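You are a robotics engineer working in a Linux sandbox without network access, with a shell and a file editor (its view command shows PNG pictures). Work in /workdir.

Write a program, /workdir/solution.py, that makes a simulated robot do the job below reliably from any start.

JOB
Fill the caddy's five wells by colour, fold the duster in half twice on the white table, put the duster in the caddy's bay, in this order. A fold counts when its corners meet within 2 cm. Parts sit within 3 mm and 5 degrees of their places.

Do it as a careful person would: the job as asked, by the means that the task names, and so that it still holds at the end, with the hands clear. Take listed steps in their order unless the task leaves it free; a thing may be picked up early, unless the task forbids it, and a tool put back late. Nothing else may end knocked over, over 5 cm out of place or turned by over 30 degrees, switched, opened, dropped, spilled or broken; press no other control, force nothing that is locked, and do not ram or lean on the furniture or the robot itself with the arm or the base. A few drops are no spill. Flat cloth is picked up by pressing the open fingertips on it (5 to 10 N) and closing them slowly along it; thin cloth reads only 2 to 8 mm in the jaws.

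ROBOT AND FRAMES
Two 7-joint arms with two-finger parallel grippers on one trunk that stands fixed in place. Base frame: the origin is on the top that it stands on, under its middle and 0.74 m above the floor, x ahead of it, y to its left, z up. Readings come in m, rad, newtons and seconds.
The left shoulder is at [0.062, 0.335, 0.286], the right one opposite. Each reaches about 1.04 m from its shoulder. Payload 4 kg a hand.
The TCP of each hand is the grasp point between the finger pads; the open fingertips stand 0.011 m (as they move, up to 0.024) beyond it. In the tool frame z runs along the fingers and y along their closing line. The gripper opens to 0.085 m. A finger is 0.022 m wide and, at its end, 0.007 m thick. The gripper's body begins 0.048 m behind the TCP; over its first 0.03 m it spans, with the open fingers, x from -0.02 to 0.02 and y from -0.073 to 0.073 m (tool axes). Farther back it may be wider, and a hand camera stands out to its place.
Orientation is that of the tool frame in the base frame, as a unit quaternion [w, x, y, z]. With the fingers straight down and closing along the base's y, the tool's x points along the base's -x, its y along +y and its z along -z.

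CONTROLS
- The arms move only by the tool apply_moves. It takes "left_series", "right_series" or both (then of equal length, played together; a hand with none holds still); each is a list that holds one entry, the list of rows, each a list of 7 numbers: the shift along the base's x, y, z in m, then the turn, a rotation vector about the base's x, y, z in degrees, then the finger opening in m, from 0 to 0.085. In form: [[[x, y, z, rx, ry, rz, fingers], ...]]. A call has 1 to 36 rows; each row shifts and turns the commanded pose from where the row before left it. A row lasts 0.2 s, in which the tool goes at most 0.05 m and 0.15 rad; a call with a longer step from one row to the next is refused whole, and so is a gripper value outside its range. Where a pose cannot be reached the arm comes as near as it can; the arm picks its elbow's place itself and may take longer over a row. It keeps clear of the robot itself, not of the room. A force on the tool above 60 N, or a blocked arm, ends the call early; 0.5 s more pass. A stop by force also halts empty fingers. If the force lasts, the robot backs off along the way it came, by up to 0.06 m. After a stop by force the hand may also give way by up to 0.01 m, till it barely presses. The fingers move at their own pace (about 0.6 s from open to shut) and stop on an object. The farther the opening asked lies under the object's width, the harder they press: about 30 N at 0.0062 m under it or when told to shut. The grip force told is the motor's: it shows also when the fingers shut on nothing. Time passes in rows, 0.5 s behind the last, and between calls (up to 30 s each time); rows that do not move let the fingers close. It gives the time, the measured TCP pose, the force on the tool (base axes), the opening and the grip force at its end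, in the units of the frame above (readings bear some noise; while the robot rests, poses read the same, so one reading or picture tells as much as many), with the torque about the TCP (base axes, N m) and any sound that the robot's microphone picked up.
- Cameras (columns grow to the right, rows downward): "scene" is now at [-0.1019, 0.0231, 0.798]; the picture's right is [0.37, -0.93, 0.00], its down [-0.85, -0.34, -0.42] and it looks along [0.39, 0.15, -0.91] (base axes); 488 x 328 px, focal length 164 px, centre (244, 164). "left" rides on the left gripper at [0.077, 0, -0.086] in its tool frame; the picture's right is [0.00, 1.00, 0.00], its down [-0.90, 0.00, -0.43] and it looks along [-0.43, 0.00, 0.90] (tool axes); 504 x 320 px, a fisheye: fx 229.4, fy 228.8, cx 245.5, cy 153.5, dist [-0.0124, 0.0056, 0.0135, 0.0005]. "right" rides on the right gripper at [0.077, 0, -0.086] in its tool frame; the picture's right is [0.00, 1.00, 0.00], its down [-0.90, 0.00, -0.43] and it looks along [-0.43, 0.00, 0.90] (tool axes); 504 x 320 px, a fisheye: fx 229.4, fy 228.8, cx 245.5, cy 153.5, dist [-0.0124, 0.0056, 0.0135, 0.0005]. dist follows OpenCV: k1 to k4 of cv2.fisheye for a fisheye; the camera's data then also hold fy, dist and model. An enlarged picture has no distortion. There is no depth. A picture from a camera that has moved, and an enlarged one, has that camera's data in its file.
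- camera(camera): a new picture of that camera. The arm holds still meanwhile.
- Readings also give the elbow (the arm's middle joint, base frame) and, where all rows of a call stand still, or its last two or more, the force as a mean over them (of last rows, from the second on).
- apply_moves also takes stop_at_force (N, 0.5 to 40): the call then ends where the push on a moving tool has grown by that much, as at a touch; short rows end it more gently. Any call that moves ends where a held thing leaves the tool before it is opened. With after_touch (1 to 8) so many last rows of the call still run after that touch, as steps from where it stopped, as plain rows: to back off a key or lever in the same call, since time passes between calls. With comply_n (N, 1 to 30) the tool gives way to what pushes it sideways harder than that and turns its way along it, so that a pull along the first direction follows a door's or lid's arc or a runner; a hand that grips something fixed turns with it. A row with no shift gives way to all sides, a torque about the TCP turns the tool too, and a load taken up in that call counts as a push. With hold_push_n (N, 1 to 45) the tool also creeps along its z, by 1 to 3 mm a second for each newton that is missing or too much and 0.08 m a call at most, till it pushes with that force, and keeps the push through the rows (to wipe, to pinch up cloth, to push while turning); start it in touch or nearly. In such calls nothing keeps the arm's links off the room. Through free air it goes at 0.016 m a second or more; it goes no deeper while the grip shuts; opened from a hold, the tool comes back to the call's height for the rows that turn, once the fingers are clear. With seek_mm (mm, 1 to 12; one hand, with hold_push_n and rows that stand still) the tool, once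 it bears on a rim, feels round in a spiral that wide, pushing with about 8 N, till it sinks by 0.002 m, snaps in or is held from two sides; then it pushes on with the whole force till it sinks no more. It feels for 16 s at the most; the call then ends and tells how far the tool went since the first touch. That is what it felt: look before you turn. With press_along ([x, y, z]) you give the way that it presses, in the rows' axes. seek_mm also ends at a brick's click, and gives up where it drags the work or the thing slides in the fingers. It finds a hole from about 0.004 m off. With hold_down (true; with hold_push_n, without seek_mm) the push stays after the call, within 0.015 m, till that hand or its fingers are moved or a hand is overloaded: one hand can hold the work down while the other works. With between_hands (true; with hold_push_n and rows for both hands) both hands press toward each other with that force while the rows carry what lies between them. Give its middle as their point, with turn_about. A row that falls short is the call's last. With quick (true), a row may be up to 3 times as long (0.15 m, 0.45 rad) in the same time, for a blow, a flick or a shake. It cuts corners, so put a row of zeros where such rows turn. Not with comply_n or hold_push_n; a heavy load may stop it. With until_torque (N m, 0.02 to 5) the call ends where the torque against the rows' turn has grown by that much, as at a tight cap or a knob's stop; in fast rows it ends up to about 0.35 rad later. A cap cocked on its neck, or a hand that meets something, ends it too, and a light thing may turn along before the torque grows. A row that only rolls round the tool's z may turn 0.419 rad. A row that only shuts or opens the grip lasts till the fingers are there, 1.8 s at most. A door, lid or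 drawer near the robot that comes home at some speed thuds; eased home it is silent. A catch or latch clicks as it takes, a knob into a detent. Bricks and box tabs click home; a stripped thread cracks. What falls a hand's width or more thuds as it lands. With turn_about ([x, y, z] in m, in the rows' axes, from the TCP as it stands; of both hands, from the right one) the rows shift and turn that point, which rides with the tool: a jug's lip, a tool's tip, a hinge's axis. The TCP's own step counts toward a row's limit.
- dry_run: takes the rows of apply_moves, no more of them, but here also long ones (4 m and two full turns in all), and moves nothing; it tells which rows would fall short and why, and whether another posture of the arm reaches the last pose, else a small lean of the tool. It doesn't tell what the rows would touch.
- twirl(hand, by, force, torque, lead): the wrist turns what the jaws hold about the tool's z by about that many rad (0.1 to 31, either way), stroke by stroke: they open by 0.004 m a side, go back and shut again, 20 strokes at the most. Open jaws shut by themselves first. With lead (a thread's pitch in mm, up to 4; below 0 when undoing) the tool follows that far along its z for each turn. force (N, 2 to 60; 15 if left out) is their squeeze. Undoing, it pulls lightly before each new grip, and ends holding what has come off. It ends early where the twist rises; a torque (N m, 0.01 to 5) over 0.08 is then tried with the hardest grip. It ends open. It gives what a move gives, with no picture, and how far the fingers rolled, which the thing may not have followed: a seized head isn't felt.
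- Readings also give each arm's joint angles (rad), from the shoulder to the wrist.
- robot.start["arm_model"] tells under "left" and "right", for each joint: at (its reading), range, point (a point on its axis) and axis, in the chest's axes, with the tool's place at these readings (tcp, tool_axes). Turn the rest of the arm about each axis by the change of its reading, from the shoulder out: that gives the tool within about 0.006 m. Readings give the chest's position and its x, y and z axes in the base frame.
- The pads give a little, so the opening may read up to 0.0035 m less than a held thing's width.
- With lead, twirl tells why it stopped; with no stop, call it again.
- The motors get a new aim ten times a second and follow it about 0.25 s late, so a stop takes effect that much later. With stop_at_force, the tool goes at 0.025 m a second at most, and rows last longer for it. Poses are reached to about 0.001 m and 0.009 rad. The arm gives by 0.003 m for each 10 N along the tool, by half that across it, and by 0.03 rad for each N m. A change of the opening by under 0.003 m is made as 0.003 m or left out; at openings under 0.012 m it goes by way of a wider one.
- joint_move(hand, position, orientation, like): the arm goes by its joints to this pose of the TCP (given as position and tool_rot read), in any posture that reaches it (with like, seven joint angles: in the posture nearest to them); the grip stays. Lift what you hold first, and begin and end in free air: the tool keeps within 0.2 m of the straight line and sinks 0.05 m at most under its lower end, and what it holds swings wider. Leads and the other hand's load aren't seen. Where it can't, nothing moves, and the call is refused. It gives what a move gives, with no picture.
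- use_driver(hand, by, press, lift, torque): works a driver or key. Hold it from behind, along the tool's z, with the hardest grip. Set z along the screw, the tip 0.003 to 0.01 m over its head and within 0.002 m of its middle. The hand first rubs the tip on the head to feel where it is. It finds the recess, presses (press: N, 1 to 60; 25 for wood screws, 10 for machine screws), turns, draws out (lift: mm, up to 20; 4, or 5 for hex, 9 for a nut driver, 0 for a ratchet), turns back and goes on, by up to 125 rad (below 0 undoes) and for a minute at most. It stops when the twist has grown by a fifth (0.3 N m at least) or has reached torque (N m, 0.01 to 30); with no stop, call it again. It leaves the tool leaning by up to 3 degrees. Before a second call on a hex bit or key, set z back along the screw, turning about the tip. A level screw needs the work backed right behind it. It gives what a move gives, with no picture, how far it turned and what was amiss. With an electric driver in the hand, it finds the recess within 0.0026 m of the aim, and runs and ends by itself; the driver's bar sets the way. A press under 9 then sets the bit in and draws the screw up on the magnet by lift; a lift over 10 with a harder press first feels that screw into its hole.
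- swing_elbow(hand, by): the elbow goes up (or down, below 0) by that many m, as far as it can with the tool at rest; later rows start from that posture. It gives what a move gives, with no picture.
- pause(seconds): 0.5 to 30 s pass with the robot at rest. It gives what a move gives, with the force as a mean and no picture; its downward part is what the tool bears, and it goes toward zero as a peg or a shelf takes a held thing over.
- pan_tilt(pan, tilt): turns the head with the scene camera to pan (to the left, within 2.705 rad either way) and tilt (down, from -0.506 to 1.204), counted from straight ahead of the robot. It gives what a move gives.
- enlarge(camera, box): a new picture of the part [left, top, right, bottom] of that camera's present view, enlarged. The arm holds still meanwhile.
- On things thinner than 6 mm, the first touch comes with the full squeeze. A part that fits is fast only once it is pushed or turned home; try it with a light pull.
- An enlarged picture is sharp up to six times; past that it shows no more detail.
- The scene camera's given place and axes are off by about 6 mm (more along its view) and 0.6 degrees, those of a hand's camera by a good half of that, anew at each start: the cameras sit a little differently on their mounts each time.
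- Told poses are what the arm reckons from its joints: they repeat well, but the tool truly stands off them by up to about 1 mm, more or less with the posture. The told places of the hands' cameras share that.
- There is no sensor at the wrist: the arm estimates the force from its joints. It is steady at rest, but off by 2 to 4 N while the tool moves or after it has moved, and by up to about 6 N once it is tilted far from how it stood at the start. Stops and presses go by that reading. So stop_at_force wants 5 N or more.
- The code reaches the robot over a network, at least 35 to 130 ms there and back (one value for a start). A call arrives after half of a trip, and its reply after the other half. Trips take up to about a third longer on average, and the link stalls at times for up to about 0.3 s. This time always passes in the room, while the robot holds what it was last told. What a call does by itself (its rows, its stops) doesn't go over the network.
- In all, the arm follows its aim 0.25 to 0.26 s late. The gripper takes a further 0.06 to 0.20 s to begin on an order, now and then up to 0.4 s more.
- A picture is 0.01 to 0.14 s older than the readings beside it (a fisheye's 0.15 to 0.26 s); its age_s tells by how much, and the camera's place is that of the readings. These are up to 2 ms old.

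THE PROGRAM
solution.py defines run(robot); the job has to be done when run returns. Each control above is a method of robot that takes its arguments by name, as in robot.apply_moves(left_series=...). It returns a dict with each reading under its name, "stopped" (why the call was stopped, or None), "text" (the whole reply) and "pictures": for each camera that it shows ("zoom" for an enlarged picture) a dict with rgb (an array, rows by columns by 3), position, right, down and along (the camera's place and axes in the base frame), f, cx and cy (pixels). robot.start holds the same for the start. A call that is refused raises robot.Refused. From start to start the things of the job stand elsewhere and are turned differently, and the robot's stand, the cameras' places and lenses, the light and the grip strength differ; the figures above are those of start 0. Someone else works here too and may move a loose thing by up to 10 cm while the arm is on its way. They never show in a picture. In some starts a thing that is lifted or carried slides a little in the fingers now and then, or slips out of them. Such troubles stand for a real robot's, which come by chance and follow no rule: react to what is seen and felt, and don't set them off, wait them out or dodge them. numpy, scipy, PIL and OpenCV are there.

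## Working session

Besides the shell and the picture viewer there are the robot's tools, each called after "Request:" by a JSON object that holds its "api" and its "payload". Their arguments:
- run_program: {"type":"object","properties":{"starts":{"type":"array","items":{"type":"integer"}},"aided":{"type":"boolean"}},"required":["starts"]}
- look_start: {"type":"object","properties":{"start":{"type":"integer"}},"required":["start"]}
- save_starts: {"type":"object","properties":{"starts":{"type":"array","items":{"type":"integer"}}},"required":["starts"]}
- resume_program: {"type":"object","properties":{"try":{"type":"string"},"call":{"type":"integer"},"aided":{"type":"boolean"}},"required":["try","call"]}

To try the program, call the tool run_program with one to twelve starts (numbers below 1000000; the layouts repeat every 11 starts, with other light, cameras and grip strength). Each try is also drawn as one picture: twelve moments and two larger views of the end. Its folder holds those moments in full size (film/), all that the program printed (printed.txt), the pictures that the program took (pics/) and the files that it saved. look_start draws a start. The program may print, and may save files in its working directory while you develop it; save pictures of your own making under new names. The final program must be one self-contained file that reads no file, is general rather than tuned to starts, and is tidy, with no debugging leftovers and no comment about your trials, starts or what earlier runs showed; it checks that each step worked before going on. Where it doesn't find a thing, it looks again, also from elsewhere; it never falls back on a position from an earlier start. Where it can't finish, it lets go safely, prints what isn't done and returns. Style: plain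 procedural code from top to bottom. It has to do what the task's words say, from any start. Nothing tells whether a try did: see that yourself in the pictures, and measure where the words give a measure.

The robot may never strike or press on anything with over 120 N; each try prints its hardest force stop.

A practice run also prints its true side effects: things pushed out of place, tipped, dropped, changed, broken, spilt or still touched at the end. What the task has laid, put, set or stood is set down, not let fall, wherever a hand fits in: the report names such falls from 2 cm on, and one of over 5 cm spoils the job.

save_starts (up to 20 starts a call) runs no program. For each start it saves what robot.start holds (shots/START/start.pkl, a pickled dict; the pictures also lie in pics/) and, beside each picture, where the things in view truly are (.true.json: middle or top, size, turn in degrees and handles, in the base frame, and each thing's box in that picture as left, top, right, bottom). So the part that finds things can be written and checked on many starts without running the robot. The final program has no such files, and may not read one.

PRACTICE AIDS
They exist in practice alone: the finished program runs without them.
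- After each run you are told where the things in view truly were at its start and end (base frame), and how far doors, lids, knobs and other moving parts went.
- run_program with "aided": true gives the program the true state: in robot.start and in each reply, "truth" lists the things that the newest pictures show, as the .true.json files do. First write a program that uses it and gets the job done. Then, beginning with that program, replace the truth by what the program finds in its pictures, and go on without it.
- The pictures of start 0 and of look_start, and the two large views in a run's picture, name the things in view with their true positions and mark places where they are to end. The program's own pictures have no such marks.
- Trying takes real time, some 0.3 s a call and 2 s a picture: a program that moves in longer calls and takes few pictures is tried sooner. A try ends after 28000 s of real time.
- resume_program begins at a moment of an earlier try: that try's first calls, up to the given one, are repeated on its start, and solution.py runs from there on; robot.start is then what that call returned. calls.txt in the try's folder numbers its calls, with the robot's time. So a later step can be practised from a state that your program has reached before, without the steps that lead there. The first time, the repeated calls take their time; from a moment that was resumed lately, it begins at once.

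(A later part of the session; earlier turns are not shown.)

View /workdir/pics/m.png

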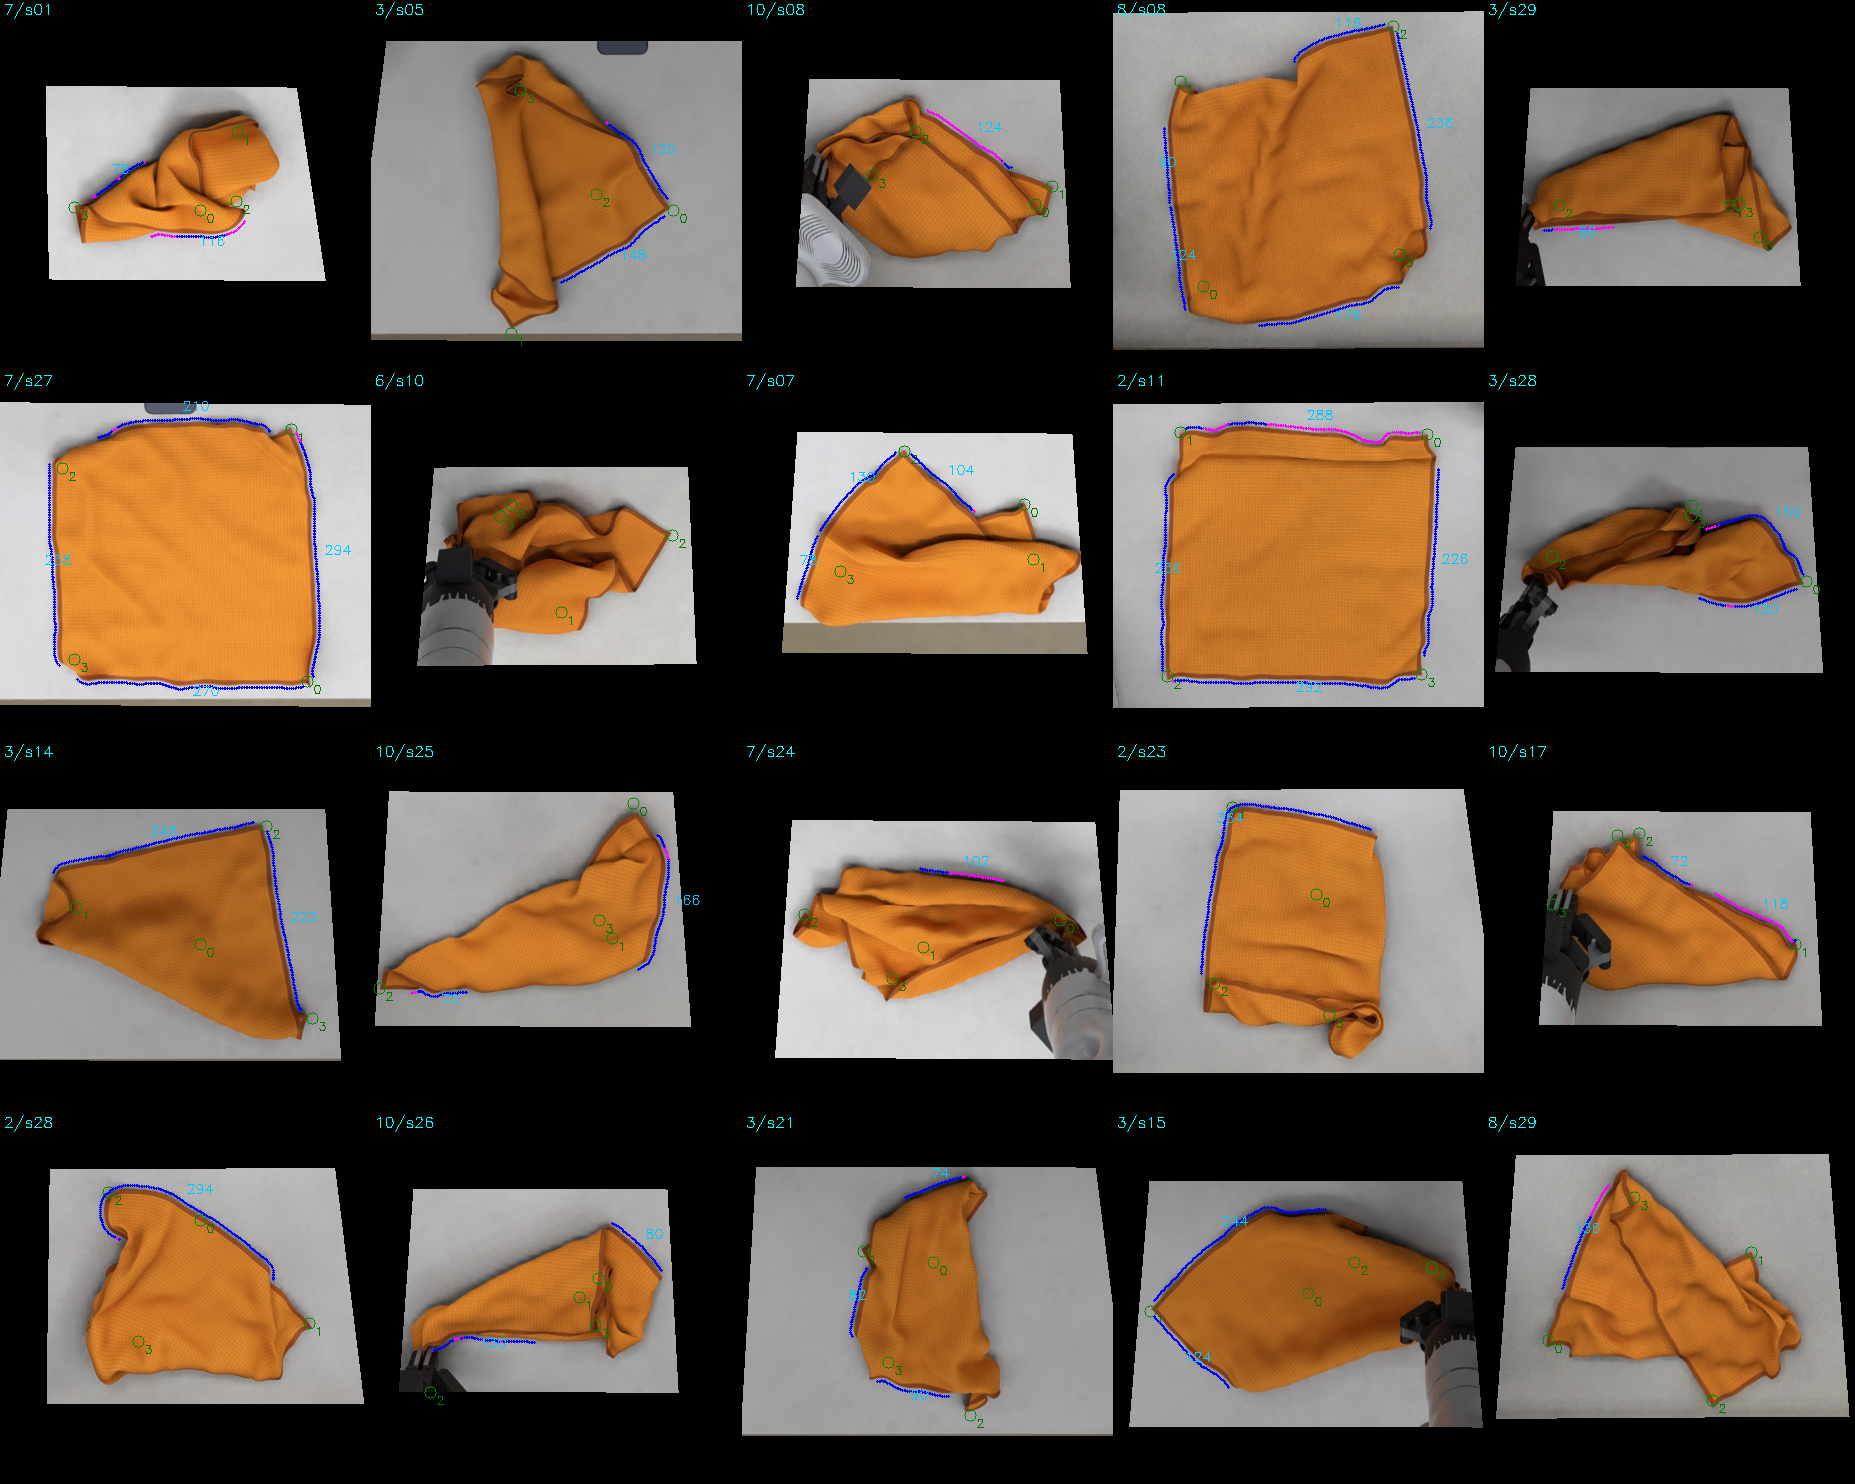

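```bash
cd /workdir && grep -h "clamp" runs/0[56]*/log.txt | awk '{print $4,$5}' | sort | uniq -c | sort -k2 | head -60; cat build.sh dev/resume.py dev/states.txt; cat runs/065_start0/printed.txt | head -20; sed -n '/^\[5[0-9][0-9] /,$p' runs/065_start0/log.txt | cut -c1-220
```

```text
      1 0.0024 0.002
      1 0.0024 0.0036
      1 0.0028 0.002
      1 0.0036 0.0016
      1 0.004 0.0016
      1 0.004 0.0036
      3 0.0048 0.0036
      1 0.006 0.0036
      1 0.0104 0.0044
      1 0.0112 0.0036
      1 [380, -63,
#!/bin/bash
cd /workdir; cat src/*.py $@ dev/hook.py > solution.py; python3 -m py_compile solution.py && wc -l solution.py

# ---- practice only: go on from a saved state
def restore(robot):
    import glob, pickle
    for f in ["/workdir/runs/" + r for r in open("/workdir/dev/states.txt").read().split()]:
        try: d = pickle.load(open(f, "rb"))
        except Exception: continue
        n = d.get("now")
        if n and abs(n["time_s"] - robot.start["time_s"]) < 4 and all(np.allclose(n[h + "_position"], robot.start[h + "_position"], atol=0.002) for h in HANDS):
            S.clear(); S.update(d); S["robot"] = robot; S["now"] = robot.start
            _T["n"] = d["calls"]; trace("restored", f)
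            return
    raise RuntimeError("no state at %s" % robot.start["time_s"])
def run(robot):
    restore(robot)
    try:
        experiment()
    except Stuck as trouble:
        print("Not done:", trouble)
def true_corners():
    return np.array(_T["truth"]["duster"]["own_corners"])
def shot(tag, camera="scene", points=None):
    if points is None and camera == "scene": points = [[x, y, 0] for x in (0.03, 0.5) for y in (-0.33, 0.33)]
    pic = look(camera, points)
    _T["k"] = _T.get("k", 0) + 1
    cv2.imwrite("s%02d_%s.png" % (_T["k"], tag), pic["rgb"][:, :, ::-1])
    t = _T["truth"].get("duster", {})
    trace("shot", _T["k"], tag, t.get("own_corners"), t.get("lies_open"), t.get("top_z"))
    import pickle
    pickle.dump((tag, {k: v for k, v in pic.items() if k not in ("hsv", "balanced")}, t, S["white"].get(camera)), open("s%02d.pk" % _T["k"], "wb"))
    return pic
def adopt(robot, f):
    import pickle
    d = pickle.load(open("/workdir/runs/" + f + "/end.pkl", "rb"))
    S.clear(); S.update(d); S["robot"] = robot; S["now"] = robot.start
    rest()
    for h in HANDS:
        S["aim"][h] = make_pose((0, 0), 0, 0, opening=S["now"][h + "_width"] if S["now"][h + "_width"] > 0.012 and S["now"][h + "_grip_force"] < 5 else 0.0); resync(h)
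def run(robot):
    names = open("/workdir/dev/states.txt").read().split()
    if names[0] == "adopt": adopt(robot, names[1])
    else: restore(robot)
    try:
        experiment()
    except Stuck as trouble:
        print("Not done:", trouble)
051_start4/at423.pkl
[523 814s] TRUE 9 seen [[326, 152, 9], [323, 151, 1], [321, -164, 1], [325, -157, 16]] 0.51 dist [9, 17, 308, 309, 315, 316]
[523 814s] neat 1 [0.312  0.1509 0.3176 0.1534] 0.5051
[523 814s] slide left [ 0.2508 -0.0055] [0.26 0.  ] -15
[527 820s] unmoved 0 10448
[531 827s] STOP apply_moves stopped in row 2 (left hand): the held thing left the tool; the commanded pose is now the measured one
[539 837s] TRUE 10 seen [[368, 134, 9], [364, 134, 1], [294, -169, 1], [300, -163, 15]] 0.51 dist [9, 16, 304, 305, 311, 312]
[539 837s] neat 1 [0.3078 0.1533 0.3122 0.1528] 0.5
[539 837s] plan 0.0728 -1.9352 [0.2588 0.9659] [0.3038 0.07  ] {'right': array([167.7442,  10.    ,   0.    ]), 'left': array([-12.2558,   7.    ,   0.    ])}
[543 846s] unmoved 0 6687
[547 854s] pinched [('right', np.float64(0.0269), 0.0036)]
[553 876s] clamp 0.006 0.0036
[558 887s] laid True [0.0036, 0.0048]
[560 891s] NOTE ['right hand out of reach, approached as far as the arm can: row 4 (row 4: joint 6 at its end (1 is at the shoulder); short by 0.014 m and 0.0 rad)']
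[572 915s] TRUE 11 seen [[346, -81, 1], [338, -91, 1], [339, -92, 2], [343, -84, 19]] 0.27 dist [2, 13, 13, 18, 19, 20]
[572 915s] neat 2 [0.156  0.1566 0.1577 0.1618] 0.2657
[576 923s] unmoved 0 5422
[580 937s] pinched [('left', np.float64(0.0282), 0.0068)]
[582 940s] raised 0.0064
[586 952s] over the bay [-0.7063  0.7079] 0.006 [ 0.2714  0.5253  0.04   44.9363  0.      0.      0.    ]
[587 952s] caddy stays 0.8341
[595 967s] caddy stays 0.7952
[596 967s] TRUE 12 seen [[286, 531, 5], [209, 596, 5], [207, 595, 6], [200, 590, 20]] 0.24 dist [2, 16, 18, 101, 102, 105]
[596 967s] in bay 1.0 [-0.0008  0.0016]
[596 967s] neat 2 [0.1446 0.1388 0.1592 0.1575] 0.2457
[602 974s] END wall 1459.9023 cpu 28.7133
```

```bash
cd /workdir && cat src/e_find.py
```

```text
# ---------------------------------------------------------------- finding the parts and their wells

# A part's shape is a stack of sections (top, lower radius, upper radius, paint), in mm. A label
# covers only one side of its section. grip is the height at which the part is taken.
PLAIN, LABEL, PAINTED = 0, 1, 2
PARTS = (
    dict(name="glue stick", colour="purple", radius=0.0125, height=0.092, grip=0.054,
         shape=((33, 12.2, 12.2, PAINTED), (54, 12.2, 12.2, LABEL), (62, 12.2, 12.2, PAINTED), (92, 12.5, 12.5, PLAIN))),
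    dict(name="oil bottle", colour="yellow", radius=0.014, height=0.088, grip=0.047,
         shape=((25, 13.8, 13.8, PAINTED), (47, 13.8, 13.8, LABEL), (54, 14, 14, PAINTED), (59, 14, 10, PAINTED),
                (69, 7, 7, PLAIN), (88, 2.7, 2.7, PLAIN))),
    dict(name="nozzle tube", colour="green", radius=0.011, height=0.062, grip=0.049,
         shape=((27, 10.4, 10.4, PAINTED), (44, 10.4, 10.4, LABEL), (47, 10.4, 10.4, PAINTED), (61.5, 11, 11, PAINTED))),
    dict(name="paste bottle", colour="red", radius=0.012, height=0.070, grip=0.047,
         shape=((25, 12, 12, PAINTED), (47, 12, 12, LABEL), (53, 12, 12, PAINTED), (56, 12, 10, PAINTED), (70, 9, 9, PLAIN))),
    dict(name="grease pot", colour="blue", radius=0.0185, height=0.050, grip=0.046,
         shape=((15, 17.8, 17.8, PAINTED), (31, 17.8, 17.8, LABEL), (49.5, 18.5, 18.5, PAINTED))),
)
WELL_TOP, WELL_FLOOR = 0.022, 0.004
BAY = np.array([0.206, 0.2])
CIRCLE = toward(np.arange(0, 360, 10)).T


def rim_likeness(pic, part, places):
    """For a square of places, how much the picture looks like the rim of the part's well round each."""
    bright = colour_map(pic, part["colour"]) * pic["hsv"][..., 2]
    bright = bright / (np.percentile(bright[bright > 0.03], 90) if (bright > 0.03).any() else 1.0)
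    cell = places[1, 0, 0] - places[0, 0, 0]
    size = int(0.028 / cell)
    distance = np.hypot(*np.mgrid[-size:size + 1, -size:size + 1]) * cell
    rings = [np.exp(-((distance - part["radius"] - 0.003 - off) / max(cell, 0.0008)) ** 2) for off in (0, -0.0032, 0.0032)]
    kernel = sum(weight * ring / ring.sum() for ring, weight in zip(rings, (1, -0.5, -0.5)))
    return cv2.filter2D(from_above(pic, bright, places, WELL_TOP), -1, kernel)


def find_well(pic, part, middle, reach):
    """Middle of the rim of the part's well near middle, and how clearly it shows."""
    for half, cell in ((reach, 0.001 if reach < 0.2 else 0.002), (0.003, 0.00025)):
        places = square(middle, half + 0.028, cell)
        near = np.abs(places - middle).max(2) <= half
        likeness = np.where(near, rim_likeness(pic, part, places), -1)
        middle = places.reshape(-1, 2)[np.argmax(likeness)]
    return middle, likeness.max()


def refind_wells(pic):
    """Finds the row of wells again, shifted and turned as a whole; tells whether it showed."""
    middle = np.mean(list(S["wells"].values()), axis=0)
    places = square(middle, 0.24, 0.002)
    maps = {part["colour"]: np.clip(rim_likeness(pic, part, places), 0, 0.4) for part in PARTS}
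    best = (0.0, None)
    for turn in np.arange(-30, 30.1, 1.0):
        arms = {colour: turned(xy - middle, turn) for colour, xy in S["wells"].items()}
        total = sum(ndimage.shift(maps[colour], -arm / 0.002, order=1) for colour, arm in arms.items())
        if total.max() > best[0]:
            best = total.max(), {colour: places.reshape(-1, 2)[np.argmax(total)] + arm for colour, arm in arms.items()}
    trace("refind", best)
    if best[0] > 0.5:
        S["wells"] = best[1]
    return best[0] > 0.5


def find_row(pic, middle, reach):
    """The five wells, if the picture shows them in a row."""
    found = {part["colour"]: find_well(pic, part, middle, reach) for part in PARTS}
    places = np.array([xy for xy, _ in found.values()])
    spread = np.linalg.svd(places - places.mean(0), compute_uv=False)
    if min(score for _, score in found.values()) > 0.12 and spread[0] < 0.2 and spread[1] < 0.012:
        return {colour: xy for colour, (xy, _) in found.items()}
    return None


def locate_caddy():
    """Finds the wells and picks the arm that works at them."""
    for places in ([None], [(0.15, 0.55), (0.35, 0.55), (0.0, 0.62), (0.25, 0.7)]):
        for place, hand in itertools.product(places, HANDS):
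            s = np.array([1, 1 if hand == "left" else -1])
            if place is None or view(hand, at(place * s, 0), 0.48, 5, (0, 40, -40)):
                wells = find_row(look(hand), np.array([0.17, 0.55]) * s, 0.32)
                if wells:
                    S["near"], S["wells"] = hand, wells
                    return
    raise Stuck("the caddy's wells were not found")


def calibrate_on_wells():
    """Looks at the wells from three sides, which gives their places and the hand camera's mount."""
    hand = S["near"]
    middle = at(np.mean(list(S["wells"].values()), axis=0), WELL_TOP)
    sightings = []
    for distance, slant, turns in ((0.3, 10, (-75, -55, -35)), (0.3, 10, (75, 55, 35)), (0.24, 40, (10, 30, -10))):
        if any(view(hand, middle, distance + farther, slant, turns) for farther in (0.0, 0.08, 0.16)):
            pic = look(hand, [around(xy, 0.035, 0, WELL_TOP) for xy in S["wells"].values()])
            for part in PARTS:
                xy, score = find_well(pic, part, S["wells"][part["colour"]], 0.13)
                if score > 0.25:
                    sightings.append((pic, project(pic, at(xy, WELL_TOP)), part["colour"], WELL_TOP, None))
    S["wells"].update(calibrate(hand, sightings))


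def outlines(pic, part, foot, axis):
    """The part's sections as the picture would show them, (outline, paint), the farthest first."""
    across = unit(np.cross(axis, [1, 0, 0] if abs(axis[0]) < 0.8 else [0, 1, 0]))
    rim = CIRCLE @ [across, np.cross(axis, across)]
    shape = np.array(part["shape"], float)
    tops = shape[:, 0] / 1000
    levels = np.column_stack([np.append(0.0005, tops[:-1]), tops])
    points = foot + levels[..., None, None] * axis + shape[:, 1:3, None, None] / 1000 * rim
    pixels = np.clip(project(pic, points), -2000, 2000).reshape(len(shape), -1, 2).astype(np.float32)
    eye = (pic["pose"][0] - foot) @ axis
    order = np.argsort(-np.abs(np.clip(eye, levels[:, 0], levels[:, 1]) - eye))
    return [(cv2.convexHull(pixels[k])[:, 0], int(shape[k, 3])) for k in order]


def overlap(pic, part, foot, axis):
    """How well the part, at foot and along axis, matches its colour in the picture (0 to 1)."""
    sections = outlines(pic, part, foot, axis)
    pixels = np.vstack([outline for outline, paint in sections if paint != PLAIN])
    margin = 3 + 0.12 * np.ptp(pixels, axis=0).max()
    low = np.clip(pixels.min(0) - margin, 0, None).astype(int)
    high = np.minimum(pixels.max(0) + margin, pic["rgb"].shape[1::-1]).astype(int)
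    if (high - low).min() < 3:
        return 0.0
    fine = 6 if (high - low).max() < 50 else 3 if (high - low).max() < 150 else 1
    model = np.zeros((*((high - low)[::-1] * fine), 3), np.uint8)
    for outline, paint in sections:
        corners = np.round(((outline - low + 0.5) * fine - 0.5) * 16).astype(np.int32)
        cv2.fillConvexPoly(model, corners, (255 * (paint == PAINTED), 255 * (paint == LABEL), 0), 8, 4)
    model = cv2.resize(model, tuple(int(n) for n in high - low), interpolation=cv2.INTER_AREA) / np.float32(255)
    seen = colour_map(pic, part["colour"])[low[1]:high[1], low[0]:high[0]]
    painted, allowed = model[..., 0], model[..., 0] + model[..., 1]
    wrong = np.maximum(painted - seen, 0).sum() + np.maximum(seen - allowed, 0).sum()
    right = np.minimum(painted, seen).sum()
    return right / (right + wrong + 1.0)


def middle_of(part):
    """Height of the middle of the part's coloured body."""
    return max(top for top, _, _, paint in part["shape"] if paint == PAINTED) / 2000


def placed(part, middle, turn=0.0, tilt=0.0):
    """Foot and axis of the part with its body's middle at middle, tilted toward the heading turn."""
    axis = at(toward(turn) * np.sin(np.radians(tilt)), np.cos(np.radians(tilt)))
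    return np.asarray(middle) - axis * middle_of(part), axis


def upright(axis):
    return axis[2] > 0.97


def bay_frame():
    """The bay's middle and its axes: along the row of wells, and away from it to the right."""
    first, last = S["wells"]["purple"], S["wells"]["blue"]
    along = unit(last - first)
    axes = np.array([along, [along[1], -along[0]]])
    return first + [0.088, 0.138] @ axes, axes


def bay_walls():
    middle, axes = bay_frame()
    steps = np.linspace(-1, 1, 27)
    spots = np.array([spot for t in steps for spot in ((t, -1), (t, 1), (-1, t), (1, t))]) * (BAY / 2 + 0.0025)
    return [[*xy, 0.003, WELL_TOP] for xy in middle + spots @ axes]


def ground(xy):
    """Height of what a part stands on at xy: the table or the floor of the caddy's bay."""
    middle, axes = bay_frame()
    return WELL_FLOOR if np.all(np.abs(axes @ (xy[:2] - middle)) < BAY / 2) else 0.0


def fit_lying(pics, part, middle):
    """The best match of the part lying flat at middle's height: (x, y, z, heading of its top) and the score."""
    def match(u):
        return np.mean([overlap(pic, part, *placed(part, at(u, middle[2]), u[2], 90)) for pic in pics])

    turn = max(range(0, 180, 15), key=lambda a: match([*middle[:2], a]))
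    u, score = max((climb(match, [*middle[:2], a], [0.005, 0.005, 8]) for a in (turn, turn + 180)), key=lambda fit: fit[1])
    return [*u[:2], middle[2], u[2]], score


def find_part(pic, part, middle, reach):
    """The best match of the part, standing or lying, near middle: (score, foot, axis)."""
    colour = part["colour"]
    seen = ndimage.binary_closing(colour_map(pic, colour) > 0.5, iterations=2)
    _, _, stats, centres = cv2.connectedComponentsWithStats(seen.astype(np.uint8))
    best = (0.0, None, None)
    for index in 1 + np.argsort(-stats[1:, cv2.CC_STAT_AREA])[:12]:
        xy = on_level(pic, centres[index], middle_of(part))[:2]
        full = max(cv2.contourArea(outline) for outline, _ in outlines(pic, part, at(xy, 0), UP))
        ruled_out = any(np.linalg.norm(xy - place) < 0.022 for place in [S["wells"][colour]] + S["ruled out"])
        if ruled_out or np.linalg.norm(xy - middle[:2]) > reach or not 0.15 < stats[index, cv2.CC_STAT_AREA] / (full + 1) < 5:
            continue
        level = ground(xy)
        xy, score = climb(lambda u: overlap(pic, part, at(u, level), UP), xy, [0.004, 0.004])
        best = max(best, (score, at(xy, level), UP), key=lambda match: match[0])
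        if score < 0.8:
            u, score = fit_lying([pic], part, on_level(pic, centres[index], level + part["radius"]))
            best = max(best, (score - 0.08, *placed(part, u[:3], u[3], 90)), key=lambda match: match[0])
    return best


def note_parts(pic, middle, reach, but=None):
    """Notes the loose parts that the picture shows."""
    for part in PARTS:
        if part["colour"] not in S["filled"] and part["colour"] != but:
            score, foot, axis = find_part(pic, part, middle, reach)
            trace("survey", pic["camera"], part["colour"], score, foot, axis)
            if score > (0.6 if part["colour"] in S["loose"] else 0.42):
                S["loose"][part["colour"]] = foot, axis


def survey(wanted):
    """Looks where the loose parts and the duster are, from more places until the wanted ones are found."""
    def found():
        return all(part["colour"] in S["loose"] or part["colour"] in S["filled"] for part in wanted)

    middle = np.array([0.22, 0.0])
    for aside in (False, True):
        if aside:
            park(*HANDS)
        pic = look("scene", [[x, y, 0] for x in (-0.04, 0.52) for y in (-0.36, 0.36)])
        note_heap(pic)
        note_parts(pic, middle, 0.4)
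        if found():
            return
    places = [(0.13, 0.0), bay_frame()[0], (0.3, 0.25), (0.3, -0.25), (0.4, 0.0), (0.0, 0.15), (0.0, -0.15)]
    for hand in (S["near"], other(S["near"])):
        for place in places:
            if view(hand, at(place, 0), 0.33, 25, (0, 40, -40, 80, -80, 120, -120)):
                note_parts(look(hand), np.array(place), 0.3)
                if found():
                    break
        park(hand)
        if found():
            return


def study_fallen(part):
    """Measures from two sides how a part lies that is not upright; tells whether that went well."""
    colour = part["colour"]
    foot, axis = S["loose"][colour]
    middle = foot + axis * middle_of(part)
    hand, pics, sights = S["near"], [], []
    for turns in ((-50, -80, -20, -110), (50, 80, 20, 110), (0, 130, -130)):
        if len(pics) < 2 and any(view(hand, middle, distance, 30, turns) for distance in (0.2, 0.3)):
            score, foot, axis = find_part(look(hand), part, middle, 0.15)
            if score > 0.25:
                middle = foot + axis * middle_of(part)
                pics.append(look(hand, around(middle, 0.06, 0, 0.06)))
                sights.append((pics[-1]["pose"][0], unit(middle - pics[-1]["pose"][0])))
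    if len(pics) < 2:
        return False
    planes = [np.eye(3) - np.outer(way, way) for _, way in sights]
    crossing = np.linalg.solve(sum(planes), sum(plane @ eye for plane, (eye, _) in zip(planes, sights)))

    def match(u):
        return np.mean([overlap(pic, part, *placed(part, u[:3], u[3], u[4])) for pic in pics])

    flat, score = fit_lying(pics, part, at(middle, ground(middle) + part["radius"]))
    matches = [([*flat, 90], score + 0.03)]
    if score < 0.88:
        for tilt in (5, 35, 65, 90):
            turn = max(range(0, 360, 20), key=lambda a: match([*crossing, a, tilt]))
            for start in ([*crossing, turn, tilt], [*crossing, turn + 180, 180 - max(tilt, 70)]):
                matches.append(climb(match, start, [0.005, 0.005, 0.005, 8, 8]))
    u, score = max(matches, key=lambda fit: fit[1])
    trace("fallen", colour, matches[0], u, score)
    S["loose"][colour] = placed(part, u[:3], u[3], u[4])
    return score > 0.55


def calibrate_on_parts():
    """Corrects the other two cameras by the standing parts, as the near hand's camera measures them."""
    middle = at(np.mean([foot for foot, _ in S["loose"].values()], axis=0), 0)
    places = {}
    for camera in (S["near"], "scene", other(S["near"])):
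        if camera == "scene":
            park(*HANDS)
        elif not any(view(camera, middle, distance, 15, (0, 30, -30, 60, -60)) for distance in (0.38, 0.3, 0.45)):
            continue
        sightings = []
        for part in PARTS:
            colour = part["colour"]
            if colour in S["loose"] and (camera == S["near"] or colour in places):
                foot = S["loose"][colour][0]
                pic = look(camera, around(foot, 0.06, 0, 0.07))
                score, foot, axis = find_part(pic, part, foot, 0.04)
                trace("landmark", camera, colour, score, foot)
                if score > 0.7 and upright(axis) and camera == S["near"]:
                    places[colour], S["loose"][colour] = foot[:2], (foot, axis)
                elif score > 0.7 and upright(axis):
                    sightings.append((pic, project(pic, foot + UP * middle_of(part)), colour, middle_of(part), places[colour]))
        if sightings:
            calibrate(camera, sightings)
            trace("mount", camera, S["mount"][camera])
```

```bash
cd /workdir && for s in 1 5 9; do echo == $s; cat runs/065_start$s/printed.txt | head -5; grep -v "survey\|landmark" runs/065_start$s/log.txt | tail -32 | cut -c1-200; done
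```

```text
== 1
Not done: the grease pot did not get into its well
[296 397s] well 0.4323 [0.1902 0.6134] [0.0003 0.0003]
[297 397s] held [-0.0023 11.7874] 0.7627 0.7243
[302 407s] held [-0.0016 -0.0151] 0.8493 0.8272
[306 412s] plan blue well left
[311 414s] close blue 0.9194 [0.1602 0.1696 0.    ] [0. 0. 1.]
[315 419s] between 0.8888 [-0.      0.0003]
[317 421s] grip True 0.0368 [0.0004 0.0002 0.0005]
[322 431s] well 0.4275 [0.19   0.6131] [-0.0002 -0.0002]
[323 431s] held [-0.0022 11.5481] 0.7801 0.746
[328 441s] held [-0.0017 -0.2519] 0.8373 0.8214
[332 445s] plan blue well left
[337 448s] close blue 0.9227 [0.1608 0.1709 0.    ] [0. 0. 1.]
[341 452s] between 0.8954 [-0.      0.0003]
[343 456s] grip True 0.0365 [0.0002 0.0002 0.0003]
[348 465s] well 0.4407 [0.19   0.6131] [0. 0.]
[349 465s] held [-0.002  11.6569] 0.7854 0.7515
[354 475s] held [-0.0027 -5.945 ] 0.8404 0.8207
[358 480s] plan blue well left
[363 482s] close blue 0.9348 [0.1602 0.1624 0.    ] [0. 0. 1.]
[367 487s] between 0.9028 [-0.0004  0.0001]
[369 489s] grip True 0.0365 [-0.      0.0002  0.0004]
[374 499s] well 0.4315 [0.19   0.6131] [0. 0.]
[375 499s] held [-0.0022 11.4133] 0.7892 0.7622
[380 509s] held [  0.0027 -12.1367] 0.8532 0.8346
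[384 514s] plan blue well left
[389 516s] close blue 0.9461 [0.1597 0.1602 0.    ] [0. 0. 1.]
[393 521s] between 0.9236 [-0.0003  0.0005]
[395 524s] grip True 0.0368 [ 0.0001 -0.0005  0.0003]
[400 533s] well 0.4477 [0.19   0.6131] [0. 0.]
[401 533s] held [-0.0025 10.773 ] 0.7813 0.7626
[406 543s] held [  0.0031 -12.9133] 0.8497 0.8246
[410 548s] END wall 625.8857 cpu 21.2777
== 5
Not done: the glue stick did not get into its well
[147 185s] slipped purple [   0.3102    0.1457    0.1087 -137.0578  -34.299    -0.2417    0.    ]
[160 197s] fallen purple ([np.float64(0.27290948593062625), np.float64(0.11335417146296804), np.float64(0.0125), np.float64(228.34505287716559), 90], np.float64(0.9626986074447632)) [np.float64(0.2729
[160 197s] plan purple stand left
[165 202s] close purple 0.9123 [0.2947 0.1365 0.0125] [-0.67   -0.7423  0.    ]
[170 211s] grip True 0.0248 [0.0004 0.0001 0.0002]
[175 219s] held [-0.001  -0.3924] 0.7324 0.7136
[179 224s] plan purple well left
[184 229s] close purple 0.8989 [0.3244 0.0825 0.    ] [0. 0. 1.]
[188 234s] between 0.8751 [-0.0007  0.0002]
[190 237s] grip True 0.0248 [ 0.0001 -0.0001  0.0005]
[194 246s] STOP apply_moves stopped in row 11 (left hand): the held thing left the tool; the commanded pose is now the measured one
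[195 247s] slipped purple [ 0.225   0.3557  0.1084 27.6743 29.5625  0.1249  0.    ]
[198 251s] plan purple well left
[203 253s] close purple 0.9289 [0.256  0.3409 0.    ] [0. 0. 1.]
[207 259s] between 0.8944 [ 0.0005 -0.0001]
[209 262s] grip True 0.0248 [-0.0005  0.0009  0.0002]
[214 268s] well 0.7604 [0.1351 0.4366] [-0.0002 -0.0022]
[215 268s] held [0.0018 2.3689] 0.9036 0.8263
[216 270s] above [-0.0005  0.0004]
[217 271s] above [0.0001 0.0005]
[218 272s] above [-0.0001 -0.0001]
[219 274s] down [0.     0.0002 0.0198] stopped in row 6 (left hand): the force on the tool changed by as much as was asked; the commanded pose now lies on the row's line, as far along as the tool got 
[220 275s] push {} [0.0001 0.0002 0.0196] oints allow a turn about the tool's z of: [5.411, -4.538]
chest position: [0.0001, 0.0001, 0.2859]
chest axes: [[1.0, 0.0, 0.0], [0.0, 1.0, 0.0001], [0.0, -0.0001, 1.0]]
head pan, tilt: [0.002, 1.201]
[221 280s] STOP apply_moves stopped in row 3 (left hand): it sank and bears again, or is held from two sides; the commanded pose is now the measured one
[221 280s] push {'seek_mm': 4} [-0.0007 -0.0047  0.0025] 0.0, 0.0], [0.0, 1.0, 0.0], [0.0, 0.0, 1.0]]
head pan, tilt: [0.002, 1.201]
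stopped in row 3 (left hand): it sank and bears again, or is held from two sides; the commanded pose is now the measured one
[225 284s] seated 0.5365 0.3347
[355 459s] END wall 481.3985 cpu 17.6491
== 9
Not done: the nozzle tube did not get into its well
[221 264s] close green 0.9343 [0.1614 0.157  0.    ] [0. 0. 1.]
[225 269s] between 0.9094 [ 0.0003 -0.0004]
[227 271s] grip True 0.0211 [0.0001 0.0001 0.0002]
[230 274s] STOP apply_moves stopped in row 5 (left hand): the held thing left the tool; the commanded pose is now the measured one
[231 275s] slipped green [  0.1804   0.2287   0.1284 -35.8497  11.9478  -0.0026   0.    ]
[234 279s] plan green stand left
[239 282s] close green 0.9397 [0.1736 0.1953 0.    ] [0. 0. 1.]
[243 286s] between 0.91 [ 0.0003 -0.001 ]
[245 289s] grip True 0.0211 [-0.0002  0.0007  0.    ]
[250 292s] held [ 0.0015 -1.132 ] 0.824 0.7914
[254 297s] plan green well left
[259 299s] close green 0.9378 [0.16 0.16 0.  ] [0. 0. 1.]
[263 304s] between 0.9107 [ 0.0002 -0.0004]
[265 307s] grip True 0.0211 [-0.0004  0.0001 -0.0004]
[270 316s] well 0.7229 [0.1857 0.6203] [0. 0.]
[271 316s] held [-0.0001 -4.5178] 0.7337 0.6868
[276 326s] held [0.0026 2.531 ] 0.8416 0.7524
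[280 331s] plan green well left
[285 333s] close green 0.9364 [0.1608 0.117  0.    ] [0. 0. 1.]
[289 337s] between 0.913 [ 0.0001 -0.0005]
[291 340s] grip True 0.0211 [-0.0005  0.      0.0001]
[296 349s] well 0.7137 [0.1859 0.6203] [0.0003 0.    ]
[297 349s] held [ 0.0001 -4.2327] 0.722 0.682
[302 359s] held [0.0016 2.9295] 0.8315 0.7658
[306 364s] plan green well left
[311 366s] close green 0.9389 [0.161  0.1159 0.    ] [0. 0. 1.]
[315 371s] between 0.9134 [ 0.0003 -0.0007]
[317 374s] grip True 0.0211 [0.0005 0.0004 0.0005]
[322 383s] well 0.7291 [0.1859 0.62  ] [ 0.     -0.0002]
[323 383s] held [ 0.0027 -4.1798] 0.7327 0.6708
[328 393s] held [0.0042 3.0314] 0.8638 0.7252
[332 398s] END wall 483.2424 cpu 16.7052
```

```bash
cd /workdir && cat dev/p3.py; python3 dev/p3.py
```

```text
__name__='x'
exec(open('/workdir/dev/tv.py').read())
files=sorted(glob.glob('/workdir/runs/065_*/s*.pk')+glob.glob('/workdir/runs/051_*/s*.pk')+glob.glob('/workdir/runs/039_*/s*.pk'))
ims=[]
for f in files:
    tag,pic,t,white=pickle.load(open(f,'rb'))
    if t.get('lies_open',0)<0.83: continue
    p,t=loadpk(f)
    spots=MAP[duster_patch(p,MAP,0.002)]
    seen=map_duster(p,spots,0.002); outline=outline_of(seen)[0]; true=np.array(t['own_corners'])
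    cs=find_corners(seen)
    for c in four_corners(seen,hemmed=True):
        if c is None: print(f[14:],None); continue
        g=np.linalg.norm(outline-c['tip'],axis=1).min(); k=np.argmin(np.linalg.norm(true[:,:2]-c['tip'],axis=1)); e=np.linalg.norm(true[k,:2]-c['tip'])
        best=max([x['clear'] for x in cs if np.linalg.norm(x['tip']-c['tip'])<0.012 and x['inward']@unit(c['ways'][0]+c['ways'][1])>0.8]+[0])
        inw=unit(c['ways'][0]+c['ways'][1])
        places=c['tip']+0.025*inw+turned(square((0,0),0.05,0.0007),heading(inw)-45)
        im=np.dstack([from_above(p,p['balanced'][...,k],places,0.002) for k in range(3)]); im=(np.clip(im,0,1)*255).astype(np.uint8).copy()
        cv2.putText(im,'g%.0f e%.0f z%.0f c%.0f'%(g*1000,e*1000,true[k,2]*1000,best*100),(2,12),0,0.42,(0,0,255),1); cv2.putText(im,'%s k%d'%(f[23:-3],k),(2,138),0,0.42,(0,0,0),1)
        ims.append((g,im))
ims.sort(key=lambda x:x[0]); save('m',grid([i for _,i in ims],13))
051_start4/s02.pk None
051_start4/s02.pk None
065_start2/s29.pk None
065_start2/s30.pk None
065_start4/s23.pk None
065_start7/s09.pk None
065_start8/s08.pk None
065_start8/s09.pk None
065_start8/s53.pk None
```

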